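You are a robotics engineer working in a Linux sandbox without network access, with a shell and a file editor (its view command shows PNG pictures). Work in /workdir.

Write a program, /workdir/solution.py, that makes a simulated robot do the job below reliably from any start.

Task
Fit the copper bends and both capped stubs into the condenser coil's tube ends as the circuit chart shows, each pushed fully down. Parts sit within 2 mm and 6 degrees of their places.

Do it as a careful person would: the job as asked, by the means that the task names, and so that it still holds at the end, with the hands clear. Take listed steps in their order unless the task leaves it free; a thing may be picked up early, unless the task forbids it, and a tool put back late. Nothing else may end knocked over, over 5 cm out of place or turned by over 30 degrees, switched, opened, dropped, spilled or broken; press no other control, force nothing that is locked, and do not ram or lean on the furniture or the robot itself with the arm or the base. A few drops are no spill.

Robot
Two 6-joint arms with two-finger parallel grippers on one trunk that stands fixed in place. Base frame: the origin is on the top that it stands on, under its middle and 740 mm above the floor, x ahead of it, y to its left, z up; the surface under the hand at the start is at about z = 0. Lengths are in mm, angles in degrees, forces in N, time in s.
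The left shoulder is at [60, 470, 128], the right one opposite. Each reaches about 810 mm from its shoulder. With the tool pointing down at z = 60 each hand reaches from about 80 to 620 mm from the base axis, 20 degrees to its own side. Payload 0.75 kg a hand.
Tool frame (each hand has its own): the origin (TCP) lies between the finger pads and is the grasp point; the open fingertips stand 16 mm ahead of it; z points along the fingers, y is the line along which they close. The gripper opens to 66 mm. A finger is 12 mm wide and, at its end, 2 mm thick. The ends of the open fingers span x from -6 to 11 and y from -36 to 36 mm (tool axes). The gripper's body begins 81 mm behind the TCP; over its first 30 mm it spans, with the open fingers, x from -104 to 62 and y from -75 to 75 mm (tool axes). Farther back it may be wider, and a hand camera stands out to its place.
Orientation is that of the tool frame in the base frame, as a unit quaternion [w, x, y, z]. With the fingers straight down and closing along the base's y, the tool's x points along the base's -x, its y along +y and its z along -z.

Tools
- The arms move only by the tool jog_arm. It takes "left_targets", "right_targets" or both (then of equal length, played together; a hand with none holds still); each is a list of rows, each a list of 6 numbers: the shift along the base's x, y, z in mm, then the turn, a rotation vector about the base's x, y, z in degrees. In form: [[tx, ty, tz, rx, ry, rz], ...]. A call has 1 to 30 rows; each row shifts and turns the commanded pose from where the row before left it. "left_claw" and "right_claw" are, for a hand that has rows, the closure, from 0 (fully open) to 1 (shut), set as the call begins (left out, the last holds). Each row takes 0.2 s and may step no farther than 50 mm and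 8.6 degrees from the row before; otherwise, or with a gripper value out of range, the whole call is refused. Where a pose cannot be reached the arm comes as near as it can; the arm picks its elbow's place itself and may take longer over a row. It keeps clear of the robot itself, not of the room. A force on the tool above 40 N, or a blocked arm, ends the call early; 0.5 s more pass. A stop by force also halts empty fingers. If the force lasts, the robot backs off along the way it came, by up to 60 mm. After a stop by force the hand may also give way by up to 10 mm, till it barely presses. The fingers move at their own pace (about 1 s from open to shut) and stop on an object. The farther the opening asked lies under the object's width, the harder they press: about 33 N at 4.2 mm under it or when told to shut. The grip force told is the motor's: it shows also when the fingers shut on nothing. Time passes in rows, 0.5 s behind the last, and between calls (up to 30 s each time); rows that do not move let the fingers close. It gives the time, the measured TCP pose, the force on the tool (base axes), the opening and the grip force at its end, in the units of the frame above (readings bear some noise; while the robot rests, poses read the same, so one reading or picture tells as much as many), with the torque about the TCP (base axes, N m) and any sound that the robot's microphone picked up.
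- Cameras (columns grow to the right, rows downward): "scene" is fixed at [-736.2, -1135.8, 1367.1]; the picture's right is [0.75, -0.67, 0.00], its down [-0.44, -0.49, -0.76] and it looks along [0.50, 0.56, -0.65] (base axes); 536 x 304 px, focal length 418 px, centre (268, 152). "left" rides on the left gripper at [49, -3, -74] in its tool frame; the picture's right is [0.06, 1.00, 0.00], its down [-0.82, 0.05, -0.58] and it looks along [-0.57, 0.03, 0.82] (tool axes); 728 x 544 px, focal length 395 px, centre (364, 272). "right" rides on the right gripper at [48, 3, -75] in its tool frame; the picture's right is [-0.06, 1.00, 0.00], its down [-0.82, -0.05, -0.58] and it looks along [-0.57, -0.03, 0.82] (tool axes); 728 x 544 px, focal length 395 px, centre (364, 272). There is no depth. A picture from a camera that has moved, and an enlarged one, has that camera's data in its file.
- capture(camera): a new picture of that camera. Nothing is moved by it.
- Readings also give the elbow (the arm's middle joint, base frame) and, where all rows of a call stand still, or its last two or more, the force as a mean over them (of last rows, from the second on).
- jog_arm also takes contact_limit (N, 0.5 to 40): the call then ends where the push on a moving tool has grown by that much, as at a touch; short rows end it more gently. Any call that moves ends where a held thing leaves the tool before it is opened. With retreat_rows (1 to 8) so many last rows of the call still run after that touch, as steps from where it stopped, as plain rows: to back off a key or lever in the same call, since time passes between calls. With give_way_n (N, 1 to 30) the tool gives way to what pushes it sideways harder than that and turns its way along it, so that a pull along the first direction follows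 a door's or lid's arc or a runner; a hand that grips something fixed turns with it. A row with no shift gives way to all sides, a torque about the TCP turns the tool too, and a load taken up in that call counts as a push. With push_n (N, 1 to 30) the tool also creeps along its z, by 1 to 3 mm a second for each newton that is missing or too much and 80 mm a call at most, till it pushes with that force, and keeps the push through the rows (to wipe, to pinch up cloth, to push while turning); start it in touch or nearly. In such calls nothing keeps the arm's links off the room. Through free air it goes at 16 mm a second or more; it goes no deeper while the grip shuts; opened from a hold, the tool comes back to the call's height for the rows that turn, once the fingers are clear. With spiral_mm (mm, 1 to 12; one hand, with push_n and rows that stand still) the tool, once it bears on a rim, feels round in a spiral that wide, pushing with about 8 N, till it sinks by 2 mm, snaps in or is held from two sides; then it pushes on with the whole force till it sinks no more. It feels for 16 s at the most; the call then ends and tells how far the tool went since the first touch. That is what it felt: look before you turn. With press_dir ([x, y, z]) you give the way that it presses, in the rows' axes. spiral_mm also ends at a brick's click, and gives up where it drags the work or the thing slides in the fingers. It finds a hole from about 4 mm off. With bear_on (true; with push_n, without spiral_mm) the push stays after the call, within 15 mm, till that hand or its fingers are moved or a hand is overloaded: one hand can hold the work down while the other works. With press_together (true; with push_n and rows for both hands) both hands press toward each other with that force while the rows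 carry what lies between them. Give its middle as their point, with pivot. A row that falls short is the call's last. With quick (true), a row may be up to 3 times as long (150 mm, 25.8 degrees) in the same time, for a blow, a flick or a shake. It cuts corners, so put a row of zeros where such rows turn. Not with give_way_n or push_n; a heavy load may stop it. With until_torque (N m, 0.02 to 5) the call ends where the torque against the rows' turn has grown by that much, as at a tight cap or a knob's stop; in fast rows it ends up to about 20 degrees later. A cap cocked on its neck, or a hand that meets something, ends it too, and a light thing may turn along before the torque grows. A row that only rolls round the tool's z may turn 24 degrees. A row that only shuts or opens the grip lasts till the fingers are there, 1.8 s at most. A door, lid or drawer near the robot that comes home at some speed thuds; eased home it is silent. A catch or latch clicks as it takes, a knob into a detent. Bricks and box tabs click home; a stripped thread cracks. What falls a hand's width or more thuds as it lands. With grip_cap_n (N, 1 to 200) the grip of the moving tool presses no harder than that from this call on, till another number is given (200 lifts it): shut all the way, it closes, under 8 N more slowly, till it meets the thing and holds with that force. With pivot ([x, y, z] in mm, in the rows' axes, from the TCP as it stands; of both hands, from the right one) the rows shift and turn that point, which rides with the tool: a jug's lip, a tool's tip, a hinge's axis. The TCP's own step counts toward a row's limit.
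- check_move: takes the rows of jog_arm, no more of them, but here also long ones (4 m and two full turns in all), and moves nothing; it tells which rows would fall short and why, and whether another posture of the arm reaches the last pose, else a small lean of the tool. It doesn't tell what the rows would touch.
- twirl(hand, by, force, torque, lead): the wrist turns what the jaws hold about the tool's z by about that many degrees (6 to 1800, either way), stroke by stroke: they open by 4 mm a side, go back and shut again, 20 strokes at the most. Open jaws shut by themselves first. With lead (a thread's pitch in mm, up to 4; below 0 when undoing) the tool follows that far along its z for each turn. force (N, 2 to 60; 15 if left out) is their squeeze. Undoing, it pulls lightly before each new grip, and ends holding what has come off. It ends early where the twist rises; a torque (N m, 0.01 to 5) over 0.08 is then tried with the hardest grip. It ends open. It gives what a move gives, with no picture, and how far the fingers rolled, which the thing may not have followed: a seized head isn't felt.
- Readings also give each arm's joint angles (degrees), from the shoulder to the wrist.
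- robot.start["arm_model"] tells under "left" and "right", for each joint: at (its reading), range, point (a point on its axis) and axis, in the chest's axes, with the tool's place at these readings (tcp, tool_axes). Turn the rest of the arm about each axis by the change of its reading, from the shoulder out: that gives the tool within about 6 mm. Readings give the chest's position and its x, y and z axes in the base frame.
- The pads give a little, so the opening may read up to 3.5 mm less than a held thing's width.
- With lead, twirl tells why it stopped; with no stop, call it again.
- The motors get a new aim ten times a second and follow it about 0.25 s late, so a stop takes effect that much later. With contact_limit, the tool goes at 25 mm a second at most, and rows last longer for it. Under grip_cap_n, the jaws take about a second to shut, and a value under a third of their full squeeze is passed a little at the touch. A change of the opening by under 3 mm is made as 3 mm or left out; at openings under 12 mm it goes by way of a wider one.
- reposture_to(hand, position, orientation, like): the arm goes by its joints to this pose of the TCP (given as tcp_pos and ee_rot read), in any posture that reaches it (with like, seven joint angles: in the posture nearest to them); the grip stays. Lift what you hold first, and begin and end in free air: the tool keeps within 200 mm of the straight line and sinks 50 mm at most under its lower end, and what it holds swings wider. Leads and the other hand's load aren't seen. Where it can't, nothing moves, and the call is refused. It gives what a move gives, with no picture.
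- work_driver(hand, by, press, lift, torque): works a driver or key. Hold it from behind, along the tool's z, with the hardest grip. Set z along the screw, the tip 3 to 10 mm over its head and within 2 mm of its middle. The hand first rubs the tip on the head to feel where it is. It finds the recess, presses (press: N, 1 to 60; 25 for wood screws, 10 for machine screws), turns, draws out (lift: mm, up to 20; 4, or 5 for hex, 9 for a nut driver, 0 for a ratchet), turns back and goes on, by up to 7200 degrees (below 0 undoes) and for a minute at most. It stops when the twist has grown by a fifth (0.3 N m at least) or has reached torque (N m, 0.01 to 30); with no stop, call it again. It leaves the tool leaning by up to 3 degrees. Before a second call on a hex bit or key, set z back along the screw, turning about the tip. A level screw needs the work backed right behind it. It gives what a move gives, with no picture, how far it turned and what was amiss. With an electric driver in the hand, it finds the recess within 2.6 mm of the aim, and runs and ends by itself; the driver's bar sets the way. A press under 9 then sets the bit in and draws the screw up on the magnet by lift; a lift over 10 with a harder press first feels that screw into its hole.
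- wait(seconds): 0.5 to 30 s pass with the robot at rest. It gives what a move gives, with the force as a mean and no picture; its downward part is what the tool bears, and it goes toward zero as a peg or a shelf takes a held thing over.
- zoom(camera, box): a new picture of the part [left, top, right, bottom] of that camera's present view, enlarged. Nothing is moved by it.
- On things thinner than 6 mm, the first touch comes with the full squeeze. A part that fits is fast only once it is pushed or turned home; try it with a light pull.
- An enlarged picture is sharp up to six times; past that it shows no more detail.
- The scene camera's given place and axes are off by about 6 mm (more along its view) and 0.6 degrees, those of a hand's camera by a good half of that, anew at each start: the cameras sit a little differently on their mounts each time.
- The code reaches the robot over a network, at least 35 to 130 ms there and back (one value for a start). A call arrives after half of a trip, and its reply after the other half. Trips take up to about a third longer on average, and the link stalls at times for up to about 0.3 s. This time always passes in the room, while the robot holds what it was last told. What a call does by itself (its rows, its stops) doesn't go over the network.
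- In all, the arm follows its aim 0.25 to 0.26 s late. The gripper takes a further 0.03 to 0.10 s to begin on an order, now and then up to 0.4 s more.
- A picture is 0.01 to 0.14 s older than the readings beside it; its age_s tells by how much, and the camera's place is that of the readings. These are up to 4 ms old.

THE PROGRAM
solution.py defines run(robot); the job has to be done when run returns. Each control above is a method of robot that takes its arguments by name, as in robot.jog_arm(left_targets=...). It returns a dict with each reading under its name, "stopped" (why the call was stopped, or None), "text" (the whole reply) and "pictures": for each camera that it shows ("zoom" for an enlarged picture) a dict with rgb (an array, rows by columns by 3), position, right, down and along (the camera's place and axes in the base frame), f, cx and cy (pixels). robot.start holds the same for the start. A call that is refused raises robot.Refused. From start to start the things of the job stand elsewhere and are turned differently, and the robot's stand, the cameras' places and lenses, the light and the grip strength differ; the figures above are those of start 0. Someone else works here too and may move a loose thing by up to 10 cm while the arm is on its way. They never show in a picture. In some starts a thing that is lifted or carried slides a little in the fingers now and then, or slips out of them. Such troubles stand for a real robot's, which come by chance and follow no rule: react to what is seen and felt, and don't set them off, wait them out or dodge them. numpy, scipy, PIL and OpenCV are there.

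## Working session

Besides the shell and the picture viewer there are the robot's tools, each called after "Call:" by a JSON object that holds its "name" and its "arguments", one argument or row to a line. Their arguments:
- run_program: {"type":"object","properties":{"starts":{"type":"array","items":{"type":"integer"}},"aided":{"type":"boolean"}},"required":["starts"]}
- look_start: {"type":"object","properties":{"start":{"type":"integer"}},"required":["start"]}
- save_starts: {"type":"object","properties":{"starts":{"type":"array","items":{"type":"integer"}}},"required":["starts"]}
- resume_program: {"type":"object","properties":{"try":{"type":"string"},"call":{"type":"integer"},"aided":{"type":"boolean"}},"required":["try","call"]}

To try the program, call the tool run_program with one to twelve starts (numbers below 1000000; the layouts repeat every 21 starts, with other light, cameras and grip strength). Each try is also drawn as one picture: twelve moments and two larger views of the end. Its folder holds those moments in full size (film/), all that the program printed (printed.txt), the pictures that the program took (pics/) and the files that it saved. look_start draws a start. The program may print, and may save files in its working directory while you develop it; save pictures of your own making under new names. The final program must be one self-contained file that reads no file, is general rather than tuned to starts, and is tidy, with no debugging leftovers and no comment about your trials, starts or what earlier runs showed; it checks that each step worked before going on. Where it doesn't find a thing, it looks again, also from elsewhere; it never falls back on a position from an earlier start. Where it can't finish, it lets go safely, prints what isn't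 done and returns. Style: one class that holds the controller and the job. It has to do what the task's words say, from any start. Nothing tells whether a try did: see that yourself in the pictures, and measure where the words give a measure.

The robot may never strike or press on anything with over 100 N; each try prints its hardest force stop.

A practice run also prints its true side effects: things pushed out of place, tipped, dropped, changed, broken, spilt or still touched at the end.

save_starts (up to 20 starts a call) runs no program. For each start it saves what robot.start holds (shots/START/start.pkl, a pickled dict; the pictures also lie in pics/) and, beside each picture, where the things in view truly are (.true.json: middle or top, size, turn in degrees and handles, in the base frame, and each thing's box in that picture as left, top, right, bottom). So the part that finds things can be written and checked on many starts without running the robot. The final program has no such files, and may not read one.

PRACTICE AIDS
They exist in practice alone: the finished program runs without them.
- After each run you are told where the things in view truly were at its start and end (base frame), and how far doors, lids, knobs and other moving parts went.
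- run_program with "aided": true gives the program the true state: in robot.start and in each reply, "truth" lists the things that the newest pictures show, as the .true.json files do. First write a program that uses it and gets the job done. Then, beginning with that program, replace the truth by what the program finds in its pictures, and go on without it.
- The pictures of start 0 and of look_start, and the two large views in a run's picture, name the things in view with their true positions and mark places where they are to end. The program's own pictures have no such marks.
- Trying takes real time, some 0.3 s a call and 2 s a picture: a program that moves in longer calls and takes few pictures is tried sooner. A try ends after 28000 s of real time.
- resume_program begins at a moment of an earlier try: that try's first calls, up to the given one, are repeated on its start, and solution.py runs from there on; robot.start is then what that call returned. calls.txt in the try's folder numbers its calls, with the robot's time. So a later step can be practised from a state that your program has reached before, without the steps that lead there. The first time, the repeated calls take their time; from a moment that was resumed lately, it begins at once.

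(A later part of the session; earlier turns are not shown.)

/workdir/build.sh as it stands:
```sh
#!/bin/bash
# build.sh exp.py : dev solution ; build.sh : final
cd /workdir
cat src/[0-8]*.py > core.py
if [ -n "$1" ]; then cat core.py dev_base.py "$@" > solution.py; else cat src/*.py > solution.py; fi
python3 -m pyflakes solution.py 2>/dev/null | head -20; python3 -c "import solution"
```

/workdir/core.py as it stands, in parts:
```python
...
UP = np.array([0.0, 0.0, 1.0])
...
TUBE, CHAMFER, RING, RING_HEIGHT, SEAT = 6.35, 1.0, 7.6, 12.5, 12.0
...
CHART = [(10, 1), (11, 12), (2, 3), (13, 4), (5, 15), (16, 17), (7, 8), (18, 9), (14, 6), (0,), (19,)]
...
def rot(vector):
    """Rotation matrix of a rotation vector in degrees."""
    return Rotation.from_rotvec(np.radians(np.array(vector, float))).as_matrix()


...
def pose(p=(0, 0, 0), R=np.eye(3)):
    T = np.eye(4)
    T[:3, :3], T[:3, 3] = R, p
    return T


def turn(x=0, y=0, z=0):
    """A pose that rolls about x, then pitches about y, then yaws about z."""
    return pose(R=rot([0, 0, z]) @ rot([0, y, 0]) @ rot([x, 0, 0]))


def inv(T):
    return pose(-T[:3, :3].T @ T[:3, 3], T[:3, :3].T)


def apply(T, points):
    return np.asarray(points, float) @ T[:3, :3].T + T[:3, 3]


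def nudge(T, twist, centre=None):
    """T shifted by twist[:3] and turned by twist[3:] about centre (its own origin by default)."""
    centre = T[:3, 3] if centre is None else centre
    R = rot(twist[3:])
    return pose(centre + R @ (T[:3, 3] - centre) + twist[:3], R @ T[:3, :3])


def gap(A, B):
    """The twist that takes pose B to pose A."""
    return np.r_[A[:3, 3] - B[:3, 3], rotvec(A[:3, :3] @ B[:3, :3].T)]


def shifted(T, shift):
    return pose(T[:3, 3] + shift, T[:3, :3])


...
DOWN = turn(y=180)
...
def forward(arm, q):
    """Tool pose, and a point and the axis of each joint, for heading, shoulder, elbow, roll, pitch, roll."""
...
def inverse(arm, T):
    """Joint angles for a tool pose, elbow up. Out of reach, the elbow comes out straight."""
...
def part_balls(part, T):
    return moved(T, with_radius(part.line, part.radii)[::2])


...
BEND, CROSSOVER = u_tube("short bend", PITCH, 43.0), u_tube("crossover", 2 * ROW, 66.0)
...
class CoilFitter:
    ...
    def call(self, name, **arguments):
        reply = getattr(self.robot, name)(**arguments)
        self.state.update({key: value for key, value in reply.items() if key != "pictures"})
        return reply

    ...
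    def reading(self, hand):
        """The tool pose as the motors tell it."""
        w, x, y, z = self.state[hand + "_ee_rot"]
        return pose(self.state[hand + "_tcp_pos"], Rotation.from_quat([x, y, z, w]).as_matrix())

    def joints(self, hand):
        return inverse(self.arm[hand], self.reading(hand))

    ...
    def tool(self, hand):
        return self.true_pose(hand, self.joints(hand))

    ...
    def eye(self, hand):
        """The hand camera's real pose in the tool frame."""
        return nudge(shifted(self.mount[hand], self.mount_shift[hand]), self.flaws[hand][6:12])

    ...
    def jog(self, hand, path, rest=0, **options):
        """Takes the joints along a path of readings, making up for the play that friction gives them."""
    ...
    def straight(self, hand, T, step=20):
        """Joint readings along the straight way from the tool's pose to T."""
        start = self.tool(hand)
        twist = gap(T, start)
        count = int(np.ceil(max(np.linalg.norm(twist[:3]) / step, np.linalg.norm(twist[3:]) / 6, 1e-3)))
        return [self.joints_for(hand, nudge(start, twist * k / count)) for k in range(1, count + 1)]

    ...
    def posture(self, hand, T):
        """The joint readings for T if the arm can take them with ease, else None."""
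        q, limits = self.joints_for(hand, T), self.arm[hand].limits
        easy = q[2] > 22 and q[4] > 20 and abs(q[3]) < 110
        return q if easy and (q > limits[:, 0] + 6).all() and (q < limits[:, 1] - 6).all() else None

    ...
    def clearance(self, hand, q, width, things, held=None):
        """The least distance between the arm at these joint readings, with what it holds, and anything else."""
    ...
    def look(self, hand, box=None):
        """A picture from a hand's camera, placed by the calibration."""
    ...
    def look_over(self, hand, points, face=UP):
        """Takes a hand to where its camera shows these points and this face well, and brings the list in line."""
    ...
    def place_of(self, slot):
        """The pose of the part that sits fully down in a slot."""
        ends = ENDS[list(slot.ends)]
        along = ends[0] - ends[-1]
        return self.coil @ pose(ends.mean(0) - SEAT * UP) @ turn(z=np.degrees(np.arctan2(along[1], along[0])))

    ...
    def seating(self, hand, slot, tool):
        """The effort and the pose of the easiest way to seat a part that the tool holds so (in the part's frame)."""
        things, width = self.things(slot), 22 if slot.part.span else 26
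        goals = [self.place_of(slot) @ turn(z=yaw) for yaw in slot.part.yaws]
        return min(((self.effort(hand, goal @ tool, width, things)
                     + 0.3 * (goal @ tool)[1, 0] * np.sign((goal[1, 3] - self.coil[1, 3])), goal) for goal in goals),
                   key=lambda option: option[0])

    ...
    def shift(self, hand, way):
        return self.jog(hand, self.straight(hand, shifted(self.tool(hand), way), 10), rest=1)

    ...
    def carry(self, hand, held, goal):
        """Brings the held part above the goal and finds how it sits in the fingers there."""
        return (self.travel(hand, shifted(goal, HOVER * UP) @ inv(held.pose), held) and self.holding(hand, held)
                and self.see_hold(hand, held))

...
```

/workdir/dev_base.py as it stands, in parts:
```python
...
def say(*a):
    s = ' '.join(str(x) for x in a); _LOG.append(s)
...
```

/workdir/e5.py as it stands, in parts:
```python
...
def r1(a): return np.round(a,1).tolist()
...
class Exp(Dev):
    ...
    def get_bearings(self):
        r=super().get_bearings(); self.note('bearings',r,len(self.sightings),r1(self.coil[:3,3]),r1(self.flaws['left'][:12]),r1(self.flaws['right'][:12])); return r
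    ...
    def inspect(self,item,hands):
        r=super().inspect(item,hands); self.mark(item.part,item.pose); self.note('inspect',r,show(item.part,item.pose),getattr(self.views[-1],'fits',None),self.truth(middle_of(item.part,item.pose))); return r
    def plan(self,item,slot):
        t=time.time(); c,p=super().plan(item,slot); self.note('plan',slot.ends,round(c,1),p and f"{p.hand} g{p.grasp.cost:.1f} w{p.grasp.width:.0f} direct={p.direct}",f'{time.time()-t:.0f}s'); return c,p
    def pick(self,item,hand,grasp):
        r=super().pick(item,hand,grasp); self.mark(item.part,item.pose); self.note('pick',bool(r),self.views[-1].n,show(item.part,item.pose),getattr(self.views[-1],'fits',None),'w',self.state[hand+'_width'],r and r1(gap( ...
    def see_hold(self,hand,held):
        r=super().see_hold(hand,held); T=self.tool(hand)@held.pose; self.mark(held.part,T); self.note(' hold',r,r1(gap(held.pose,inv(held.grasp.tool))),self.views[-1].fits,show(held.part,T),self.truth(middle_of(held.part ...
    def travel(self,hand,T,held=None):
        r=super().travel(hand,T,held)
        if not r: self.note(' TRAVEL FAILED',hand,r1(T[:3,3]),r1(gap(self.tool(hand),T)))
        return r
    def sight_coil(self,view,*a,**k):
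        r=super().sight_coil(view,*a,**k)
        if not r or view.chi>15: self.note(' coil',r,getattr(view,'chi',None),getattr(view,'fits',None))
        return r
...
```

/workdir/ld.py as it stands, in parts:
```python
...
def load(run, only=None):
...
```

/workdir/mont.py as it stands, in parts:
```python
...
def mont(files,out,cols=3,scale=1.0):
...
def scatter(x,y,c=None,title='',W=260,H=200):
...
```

```bash
cd /workdir && cat > fr.py <<'E'
from ld import *
from mont import scatter
import sys
def rd(r,h):
    w,x,y,z=r[h+'_ee_rot']; return pose(r[h+'_tcp_pos'],Rotation.from_quat([x,y,z,w]).as_matrix())
def tau(arm,r,h):
    q=inverse(arm,rd(r,h)); T,p,a=forward(arm,q); return q,-(np.cross(a,T[:3,3]-p)/1000@np.array(r[h+'_force'])+a@np.array(r[h+'_torque']))
def data(run):
    vs,me=load(run,[]); out=[]; prev=None
    for k,(name,kw,r) in enumerate(me.calls):
        if name!='jog_arm': continue
        h='left' if 'left_targets' in kw else 'right'; rows=np.array(kw[h+'_targets']); arm=me.arm[h]
        if prev is not None and 'push_n' not in kw and not r['stopped'] and 'push_n' not in prev[1] and abs(rows).sum()>0:
            q0,t0=tau(arm,prev[2],h); q1,t1=tau(arm,r,h); T=rd(prev[2],h); qs=[q0]
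            for row in rows: T=nudge(T,row); qs.append(inverse(arm,T))
            qs=np.array(qs); d=np.diff(qs,axis=0); d=d[abs(d).sum(1)>1e-6]
            out.append(Record(k=k+1,h=h,q0=q0,q1=q1,t0=t0,t1=t1,dc=qs[-1]-q0,last=d[-1],n=len(rows),z=rd(r,h)[2,3],rest=len(rows)-len(d),steps=d,run=run))
        prev=(name,kw,r)
    return out
if __name__=='__main__':
    D=sum([data(r) for r in sys.argv[1:]],[]); ims=[]
    S=[d for d in D if abs(d.dc).max()<8]; c=[int(d.h=='left') for d in S]
    for j in range(6): ims.append(scatter([d.t1[j]-d.t0[j] for d in S],[d.dc[j]-(d.q1-d.q0)[j] for d in S],c,f'j{j} dplay~dtau'))
    for j in range(6): ims.append(scatter(np.clip([(d.q1-d.q0)[j] for d in S],-1.5,1.5),[d.t1[j] for d in S],c,f'j{j} tau~dq'))
    for j in range(6):
        M=[d for d in D if abs((d.q1-d.q0)[j])>.3 and d.rest]
        ims.append(scatter([d.q1[1] for d in M],[d.t1[j] for d in M],[int(d.last[j]>0)+2*(d.h=='left') for d in M],f'j{j} tau~q1'))
    mont(ims,'tmp/o.png',6,1)
E
python3 fr.py 010_start7
```

```text
(no output)
```

View /workdir/tmp/o.png

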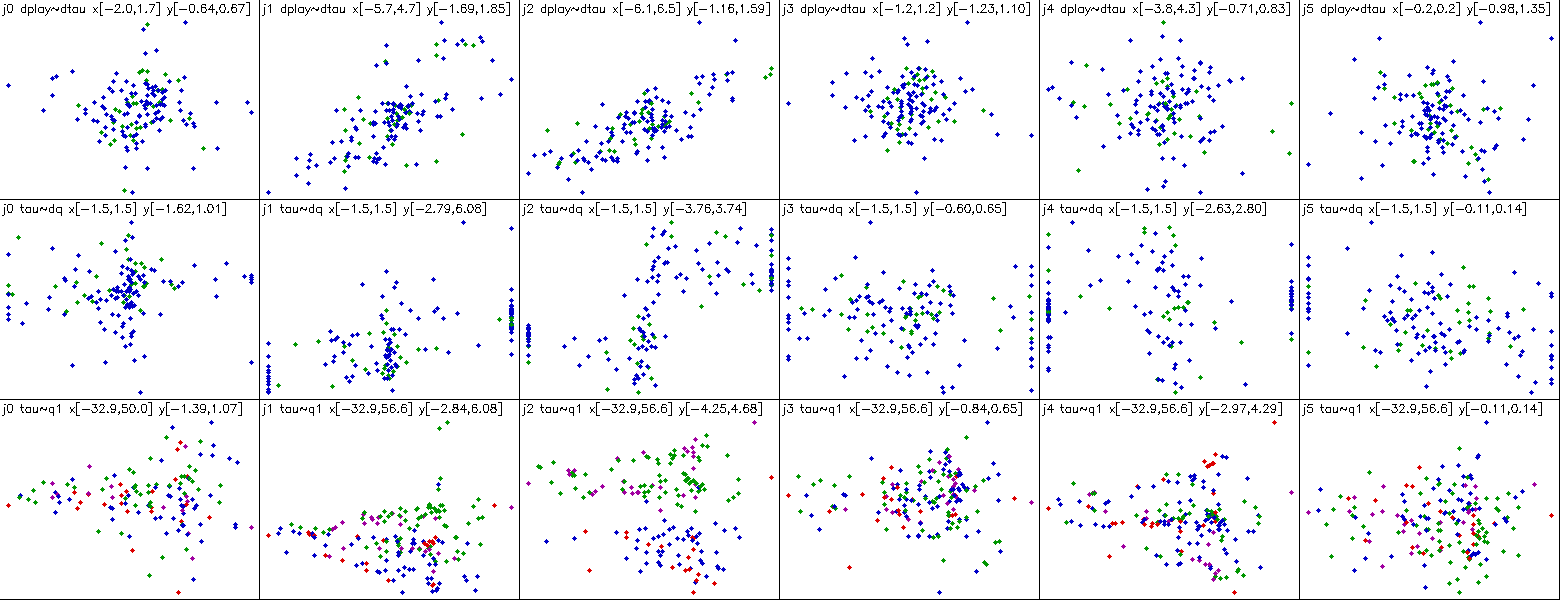

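```bash
cd /workdir && cat > e6.py <<'E'
class Exp(Exp):
    def raw(self,h,dq,rest=1):
        arm=self.arm[h]; q=self.joints(h); row=gap(forward(arm,q+dq)[0],forward(arm,q)[0])
        self.call('jog_arm',**{h+'_targets':[np.round(row,4).tolist()]+[[0.0]*6]*rest}); return self.joints(h)-q
    def main(self):
        self.get_bearings(); h='left'; rng=np.random.default_rng(1)
        self.travel(h,pose([150,300,170])@DOWN); self.maps=[]; start=self.reading(h)
        for k in range(260):
            a=np.radians(rng.uniform(-110,20)); r=rng.uniform(110,230)
            T=pose([60+r*np.cos(a),470+r*np.sin(a),rng.uniform(15,90)])@pose(R=rot(np.r_[rng.normal(size=2)*18,0]))@turn(z=rng.uniform(-180,180))@DOWN
            q=self.posture(h,T)
            if q is None or abs(q[5])>150 or self.clearance(h,q,26,np.zeros((0,4)))<-10: continue
            N=forward(self.arm[h],q)[0]; mid=forward(self.arm[h],q*[1,0,0,1,1,1]+[0,0,80,0,0,0])[0]
            rows=[gap(shifted(N,100*UP),start),np.array([0,0,-100,0,0,0])]
            try: r=self.robot.check_move(left_targets=np.round(rows,2).tolist())
            except Exception as e: say('refused',e); continue
            self.maps.append((q,r['text']))
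        self.travel(h,pose([280,100,215])@turn(y=14)@DOWN)
        for j,steps in ((4,[.3,.3,.3,-.3,-.3,-.3,.15,.15,.15,.15]),(0,[.1,.1,.1,-.1,-.1,-.1,.05,.05,.05,.05]),(3,[.3,.3,.3,-.3,-.3,-.3]),(1,[.3]*5+[-.3]*7),(2,[.3]*5+[-.3]*6)):
            for s in steps:
                a=self.raw(h,np.eye(6)[j]*s); b=self.raw(h,np.zeros(6),2); say('step',j,s,a,'then',b)
        self.slots=[Record(part=BEND,ends=e,filled=False) for e in CHART[:8]]; slot=self.slots[0]
        self.look_over(h,np.array([[146.,118,32]])); item=min(self.loose,key=lambda i:np.hypot(*(i.pose[:2,3]-[146,118])))
        self.inspect(item,[h]); way=self.plan(item,slot)[1]; held=self.pick(item,h,way.grasp)
        goal=self.seating(h,slot,inv(held.pose))[1]; self.carry(h,held,goal); self.sight_coil(self.look(h),covers=part_balls(held.part,self.tool(h)@held.pose))
        goal=min((self.place_of(slot)@turn(z=yaw) for yaw in (0,180)),key=lambda o:np.linalg.norm(gap(o,goal)))
        offs=[(0,0),(0,0)]+[(x*s,y*s) for s in (1,1.6,2.2,2.8) for x,y in ((1,0),(-1,0),(0,1),(0,-1))]
        for off in offs:
            T=goal@pose([*off,0])@inv(held.pose); tips=held.pose[:3,3]; tr=[]
            for up in (11,7,4,1.5,-1.5,-5):
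                self.jog(h,self.straight(h,shifted(T,(SEAT+up)*UP),8),rest=1); tr.append(r1(apply(inv(goal),apply(self.tool(h),tips))-SEAT*UP))
            self.call('jog_arm',**{h+'_targets':[[0.0]*6]*6},push_n=4,press_dir=[0,0,-1]); self.play[h]*=0
            say('TRIAL',off,tr,'end',r1(apply(inv(goal),apply(self.tool(h),tips))),self.state[h+'_force'])
            self.shift(h,38*UP); self.see_hold(h,held)
E
./build.sh e5.py e6.py
```

```text
(no output)
```

Call:
{"name": "run_program", "arguments": {
  "starts": [7],
  "aided": true
}}

```text
start 7: the program ran to its end; ended at 401 s after 475 calls; force stops 0; side effects: cc bend4 is still touched; picture: runs/011_start7/film.png
truly, at the start (base frame, mm): short copper bend middle [81.0, 275.0, 22.0], turned -163.0 degrees; short copper bend middle [215.0, -31.0, 22.0], turned -161.0 degrees; short copper bend middle [29.0, -96.0, 22.0], turned -96.0 degrees; short copper bend middle [21.0, 168.0, 22.0], turned 46.0 degrees; short copper bend middle [146.0, 118.0, 32.0], turned 72.0 degrees; short copper bend middle [211.0, -82.0, 6.0], turned 132.0 degrees; short copper bend middle [210.0, 64.0, 22.0], turned -153.0 degrees; short copper bend middle [90.0, -4.0, 22.0], turned -78.0 degrees; tall copper crossover middle [164.0, -308.0, 43.0], turned -90.0 degrees; blue outlet stub middle [116.0, 210.0, 42.0], turned -90.0 degrees; red inlet stub middle [116.0, -310.0, 42.0], turned -90.0 degrees; circuit chart middle [469.0, -506.0, 133.0], turned -108.0 degrees
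truly, at the end (base frame, mm): short copper bend middle [81.0, 275.0, 22.0], turned -163.0 degrees; short copper bend middle [215.0, -31.0, 22.0], turned -161.0 degrees; short copper bend middle [29.0, -96.0, 22.0], turned -96.0 degrees; short copper bend middle [21.0, 168.0, 22.0], turned 46.0 degrees; short copper bend middle [287.0, 111.0, 183.0], turned -144.0 degrees; short copper bend middle [211.0, -82.0, 6.0], turned 132.0 degrees; short copper bend middle [210.0, 64.0, 22.0], turned -153.0 degrees; short copper bend middle [90.0, -4.0, 22.0], turned -78.0 degrees; tall copper crossover middle [164.0, -308.0, 43.0], turned -90.0 degrees; blue outlet stub middle [116.0, 210.0, 42.0], turned -90.0 degrees; red inlet stub middle [116.0, -310.0, 42.0], turned -90.0 degrees; circuit chart middle [469.0, -506.0, 133.0], turned -108.0 degrees; leaflet middle [485.0, 443.0, 133.0], turned -74.0 degrees
```

```bash
cd /workdir; ls; ls runs; ls src; wc -l src/*; cat build.sh; grep -E "^(step|TRIAL)" runs/011_start7/log.txt | head -120
```

```text
an1.py
build.sh
cal1.py
cal2.py
cal3.py
cal4.py
cl.py
core.py
dev_base.py
e1.py
e2.py
e3.py
e4.py
e5.py
e6.py
fr.py
kin.py
ld.py
mont.py
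ov.py
pics
runs
shots
solution.py
src
start0
sub.py
t1.py
t10.py
t11.py
t12.py
t2.py
t3.py
t4.py
t4b.py
t5.py
t6.py
t7.py
t8.py
t9.py
tdbg.py
tdbg2.py
tmp
tplan.py
vis.py
xl.py
xlib.py
002_start1
004_start4
005_start13
005_start17
006_start4
007_start0
007_start4
007_start7
008_start1
009_start7
010_start1
010_start7
011_start7
00_head.py
10_geometry.py
20_vision.py
25_parts.py
30_room.py
40_core.py
45_bearings.py
50_find.py
60_plan.py
70_handle.py
80_job.py
   37 src/00_head.py
  105 src/10_geometry.py
  194 src/20_vision.py
  109 src/25_parts.py
  138 src/30_room.py
  319 src/40_core.py
   19 src/45_bearings.py
  172 src/50_find.py
   90 src/60_plan.py
  116 src/70_handle.py
   35 src/80_job.py
 1334 total
#!/bin/bash
# build.sh exp.py : dev solution ; build.sh : final
cd /workdir
cat src/[0-8]*.py > core.py
if [ -n "$1" ]; then cat core.py dev_base.py "$@" > solution.py; else cat src/*.py > solution.py; fi
python3 -m pyflakes solution.py 2>/dev/null | head -20; python3 -c "import solution"
step 4 0.3 [-0.01  0.02 -0.03 -0.    0.01 -0.01] then [ 0.02 -0.05  0.08 -0.06 -0.11  0.02]
step 4 0.3 [-0.    0.01  0.01 -0.14  0.36  0.07] then [ 0.01  0.01 -0.04  0.    0.03  0.01]
step 4 0.3 [-0.02 -0.02 -0.01  0.08  0.53 -0.05] then [-0.04 -0.02 -0.01  0.09 -0.05 -0.02]
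step 4 -0.3 [ 0.03  0.13 -0.16 -0.05 -0.05  0.14] then [ 0.    0.03 -0.05  0.    0.02  0.  ]
step 4 -0.3 [ 0.04 -0.01 -0.01 -0.06 -0.07  0.03] then [-0.04 -0.02  0.01  0.09 -0.07 -0.02]
step 4 -0.3 [ 0.04 -0.06  0.05 -0.08 -0.48  0.06] then [0. 0. 0. 0. 0. 0.]
step 4 0.15 [ 0.01  0.01  0.    0.   -0.01  0.01] then [-0.01  0.02 -0.03 -0.    0.01 -0.01]
step 4 0.15 [ 0.   -0.    0.02  0.   -0.02  0.  ] then [ 0.01 -0.02  0.05  0.   -0.03  0.01]
step 4 0.15 [ 0.   -0.    0.02  0.   -0.02  0.  ] then [ 0.   -0.    0.02  0.   -0.02  0.  ]
step 4 0.15 [-0.    0.12 -0.15 -0.01  0.61 -0.05] then [0. 0. 0. 0. 0. 0.]
step 0 0.1 [-0.03  0.06 -0.09  0.07  0.12  0.09] then [ 0.03 -0.06  0.07 -0.07 -0.1  -0.09]
step 0 0.1 [-0.02  0.09 -0.14  0.07  0.14  0.09] then [ 0.01  0.01 -0.02  0.    0.01  0.01]
step 0 0.1 [ 0.27 -0.1   0.17 -0.05 -0.15 -0.06] then [0. 0. 0. 0. 0. 0.]
step 0 -0.1 [ 0.02  0.06 -0.07 -0.09  0.08  0.  ] then [ 0.01  0.01 -0.02  0.    0.01  0.01]
step 0 -0.1 [-0.01  0.02 -0.03 -0.    0.01 -0.01] then [0. 0. 0. 0. 0. 0.]
step 0 -0.1 [ 0.   -0.01  0.03 -0.01 -0.03 -0.11] then [-0.01 -0.01  0.04 -0.   -0.03 -0.01]
step 0 0.05 [0. 0. 0. 0. 0. 0.] then [ 0.   -0.    0.02  0.   -0.02  0.  ]
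step 0 0.05 [-0.01 -0.01  0.02 -0.   -0.01 -0.01] then [ 0.   -0.    0.02  0.   -0.02  0.  ]
step 0 0.05 [0. 0. 0. 0. 0. 0.] then [0. 0. 0. 0. 0. 0.]
step 0 0.05 [ 0.   -0.    0.02  0.   -0.02  0.  ] then [ 0.    0.03 -0.05 -0.    0.02  0.  ]
step 3 0.3 [ 0.03 -0.07  0.1   0.1  -0.09  0.05] then [ 0.01  0.01 -0.02  0.    0.01  0.01]
step 3 0.3 [-0.02  0.02 -0.11  0.16  0.1  -0.02] then [ 0.01  0.01 -0.02  0.    0.01  0.01]
step 3 0.3 [-0.06  0.03  0.27  0.49 -0.22  0.03] then [ 0.    0.   -0.02 -0.    0.02 -0.  ]
step 3 -0.3 [ 0.04  0.   -0.01 -0.09  0.08  0.03] then [ 0.    0.   -0.02 -0.    0.02 -0.  ]
step 3 -0.3 [-0.04 -0.   -0.02 -0.01  0.01 -0.05] then [-0.01  0.02 -0.03 -0.    0.01 -0.01]
step 3 -0.3 [ 0.04 -0.07  0.08 -0.57 -0.01 -0.03] then [-0.01  0.02 -0.05 -0.    0.03 -0.01]
step 1 0.3 [ 0.07 -0.05  0.09 -0.12 -0.21  0.07] then [ 0.   -0.    0.02  0.   -0.02  0.  ]
step 1 0.3 [-0.04  0.19 -0.01  0.11  0.16 -0.03] then [ 0.01  0.01 -0.02  0.    0.01  0.01]
step 1 0.3 [-0.07  0.22 -0.1   0.05 -0.04 -0.17] then [ 0.    0.03 -0.03  0.   -0.    0.  ]
step 1 0.3 [ 0.02  0.25 -0.09  0.05  0.12  0.15] then [-0.01  0.02 -0.01 -0.   -0.01 -0.01]
step 1 0.3 [-0.02  0.16  0.05  0.07 -0.11  0.01] then [ 0.04  0.05  0.04 -0.08 -0.01  0.03]
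step 1 -0.3 [ 0.   -0.12  0.19 -0.01 -0.07 -0.1 ] then [ 0.03  0.01  0.01 -0.09  0.06  0.01]
step 1 -0.3 [-0.04  0.02 -0.03  0.    0.01  0.08] then [-0.01 -0.01  0.   -0.    0.01 -0.01]
step 1 -0.3 [0. 0. 0. 0. 0. 0.] then [ 0.    0.03 -0.07 -0.    0.04 -0.  ]
step 1 -0.3 [ 0.01  0.01 -0.05 -0.03  0.2  -0.01] then [ 0.04 -0.03  0.06 -0.06 -0.11  0.05]
step 1 -0.3 [ 0.    0.   -0.04 -0.    0.04 -0.01] then [-0.07  0.02 -0.08  0.15  0.08 -0.06]
step 1 -0.3 [ 0.06 -0.58  0.42 -0.12 -0.6  -0.04] then [ 0.01 -0.02 -0.01  0.    0.03  0.  ]
step 1 -0.3 [-0.09  0.02 -0.11  0.1   0.44  0.01] then [ 0.03 -0.04 -0.01 -0.06 -0.04  0.02]
step 2 0.3 [-0.05 -0.09  0.11  0.11 -0.25 -0.02] then [-0.   -0.03  0.05 -0.   -0.02 -0.  ]
step 2 0.3 [-0.   -0.03  0.05 -0.   -0.02 -0.  ] then [-0.   -0.03  0.05 -0.   -0.02 -0.  ]
step 2 0.3 [ 0.06  0.03  0.08 -0.14  0.3   0.03] then [ 0.01 -0.02  0.03  0.   -0.01  0.01]
step 2 0.3 [ 0.02  0.07  0.32 -0.04 -0.06  0.05] then [-0.   -0.03  0.05 -0.   -0.02 -0.  ]
step 2 0.3 [-0.   -0.13  0.42  0.13 -0.11 -0.07] then [-0.04  0.05 -0.08  0.07  0.13  0.07]
step 2 -0.3 [ 0.03 -0.08  0.09 -0.07 -0.11 -0.08] then [ 0.    0.   -0.02 -0.    0.02 -0.  ]
step 2 -0.3 [-0.01 -0.04  0.02  0.02 -0.14  0.  ] then [ 0.01 -0.04 -0.02  0.    0.06  0.01]
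step 2 -0.3 [ 0.01  0.08 -0.5  -0.04  0.17  0.07] then [-0.01  0.02 -0.09 -0.    0.07 -0.02]
step 2 -0.3 [-0.01 -0.09  0.08  0.02 -0.15  0.01] then [ 0.01  0.07 -0.18 -0.    0.11 -0.01]
step 2 -0.3 [-0.04 -0.06 -0.41  0.06 -0.03 -0.06] then [ 0.02 -0.05  0.04 -0.06 -0.07  0.02]
step 2 -0.3 [ 0.    0.03 -0.09 -0.    0.06 -0.01] then [ 0.03 -0.07  0.04 -0.06 -0.06  0.02]
TRIAL (0, 0) [[-0.4, 3.9, 4.3], [-0.5, -0.5, 6.6], [0.0, -0.2, 2.1], [0.0, -0.2, 1.9], [-1.4, -1.7, -0.7], [-1.0, -0.2, -5.1]] end [-0.6, -0.0, -1.3] [1.2, -3.9, 9.3]
TRIAL (0, 0) [[1.0, 0.2, 9.5], [0.9, -0.6, 5.8], [0.2, -0.2, 3.9], [0.5, -0.1, 3.0], [-1.1, -1.4, -1.0], [-0.2, -0.7, -5.4]] end [-0.2, -0.0, -1.9] [1.1, -2.5, 9.0]
TRIAL (1, 0) [[-0.3, 0.8, 10.8], [1.7, 0.4, 7.2], [0.3, -0.4, 5.3], [0.6, -0.4, -0.6], [1.8, -1.5, -0.6], [0.5, -1.3, -4.6]] end [-0.4, -1.2, -0.4] [1.6, -2.3, 4.2]
TRIAL (-1, 0) [[0.3, -1.0, 9.1], [-0.7, 0.0, 7.0], [-1.0, 0.1, 3.6], [-1.0, -0.2, 1.9], [-1.2, -0.6, -1.7], [-2.0, 0.6, -3.7]] end [-2.1, 0.7, 8.2] [-0.8, 0.6, 7.0]
TRIAL (0, 1) [[0.9, 0.5, 8.8], [-0.6, 0.6, 4.2], [0.6, 0.1, -0.9], [-0.6, -1.0, -0.3], [-0.3, -0.2, -1.6], [-0.6, -1.1, -3.1]] end [-0.6, -1.3, 7.9] [1.4, -2.0, 6.8]
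TRIAL (0, -1) [[2.3, -2.7, 6.9], [1.6, -1.6, 4.9], [-1.4, -2.1, 1.5], [-1.5, -2.2, 1.5], [-1.1, -1.5, -3.4], [-0.7, -1.6, -3.7]] end [-0.8, 0.3, 4.2] [0.8, -2.2, 5.0]
TRIAL (1.6, 0.0) [[3.1, -0.4, 10.2], [2.7, -0.2, 4.7], [2.2, -1.3, 4.5], [0.9, -1.5, -1.1], [0.3, -0.1, -2.4], [-0.1, 0.1, -4.7]] end [-0.0, 0.2, -0.2] [3.8, -9.5, 7.7]
TRIAL (-1.6, 0.0) [[0.6, 0.1, 13.7], [-1.1, -0.1, 6.2], [-2.7, 0.2, 3.4], [-2.0, -1.2, 0.2], [-1.5, -1.0, -2.2], [-0.4, 0.1, -4.6]] end [-0.2, 0.5, 7.0] [3.2, -10.1, 8.0]
TRIAL (0.0, 1.6) [[-1.3, 0.9, 14.3], [-1.1, 2.5, 5.6], [-0.0, 2.2, 2.7], [1.5, 1.4, -0.6], [0.9, 0.2, -2.6], [-0.3, 0.3, -6.3]] end [-0.3, 0.3, -0.9] [1.6, -4.0, 10.5]
TRIAL (0.0, -1.6) [[0.3, -1.5, 6.5], [0.2, -2.4, 6.4], [-0.3, -2.6, 2.9], [-1.3, -0.9, 1.7], [-1.1, -3.2, -2.4], [-1.1, -3.0, -2.4]] end [0.0, 0.5, 3.2] [1.5, -2.5, 4.4]
TRIAL (2.2, 0.0) [[2.7, 0.1, 12.3], [2.6, -1.0, 3.8], [2.6, -1.9, 3.3], [2.6, -1.3, 0.7], [2.4, -1.3, -0.1], [0.9, -0.1, -5.0]] end [0.1, 0.1, 1.9] [1.3, -0.8, 4.8]
TRIAL (-2.2, 0.0) [[-1.9, -1.1, 8.8], [-2.1, -0.6, 5.5], [-3.1, -0.4, 4.8], [-1.5, -0.4, 1.4], [-0.7, -0.8, -1.8], [-0.6, -0.7, -4.1]] end [0.6, 0.9, 0.5] [-1.2, -3.9, 12.9]
TRIAL (0.0, 2.2) [[-0.2, 2.2, 10.0], [-1.7, 2.1, 7.2], [-0.6, 1.9, 4.4], [0.7, 0.5, 2.1], [0.8, 1.9, 0.1], [0.1, 2.1, -1.7]] end [-0.0, 1.9, 10.0] [-0.4, 0.6, 7.0]
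TRIAL (0.0, -2.2) [[-1.2, -2.3, 12.1], [-0.9, -1.9, 10.7], [5.1, -0.4, 7.9], [0.2, -1.6, -2.2], [0.4, -2.4, -2.6], [1.6, -2.2, -4.1]] end [1.9, -2.3, 7.6] [-0.3, -1.9, 8.1]
TRIAL (2.8, 0.0) [[0.6, -0.1, 13.4], [2.4, 0.2, 9.9], [6.4, -0.1, 3.9], [7.7, 0.1, 1.9], [8.7, 0.6, 0.8], [9.8, 1.1, -0.8]] end [10.1, 1.0, 10.7] [-8.9, -1.3, 7.0]
TRIAL (-2.8, 0.0) [[-4.5, -0.1, 13.6], [-4.0, 0.1, 9.2], [-3.6, 0.8, 8.2], [-4.2, 0.7, 1.5], [-2.4, 1.4, 0.7], [1.4, 1.5, -6.0]] end [1.6, 1.3, 5.4] [0.0, 0.3, 6.5]
TRIAL (0.0, 2.8) [[2.1, 1.5, 11.6], [1.1, 2.9, 7.7], [-0.9, 2.8, 5.4], [-1.2, 2.6, -0.0], [-0.8, 2.8, -2.6], [-1.4, 2.4, -5.3]] end [-1.4, 2.4, 6.7] [3.4, -0.5, 4.8]
TRIAL (0.0, -2.8) [[0.9, -3.1, 16.0], [1.4, -3.6, 6.4], [1.0, -2.6, 6.2], [0.7, -1.9, 6.2], [0.4, -1.6, 6.2], [-4.8, 3.5, -2.6]] end [-4.7, 2.8, 9.2] [2.0, -5.0, 7.0]
```

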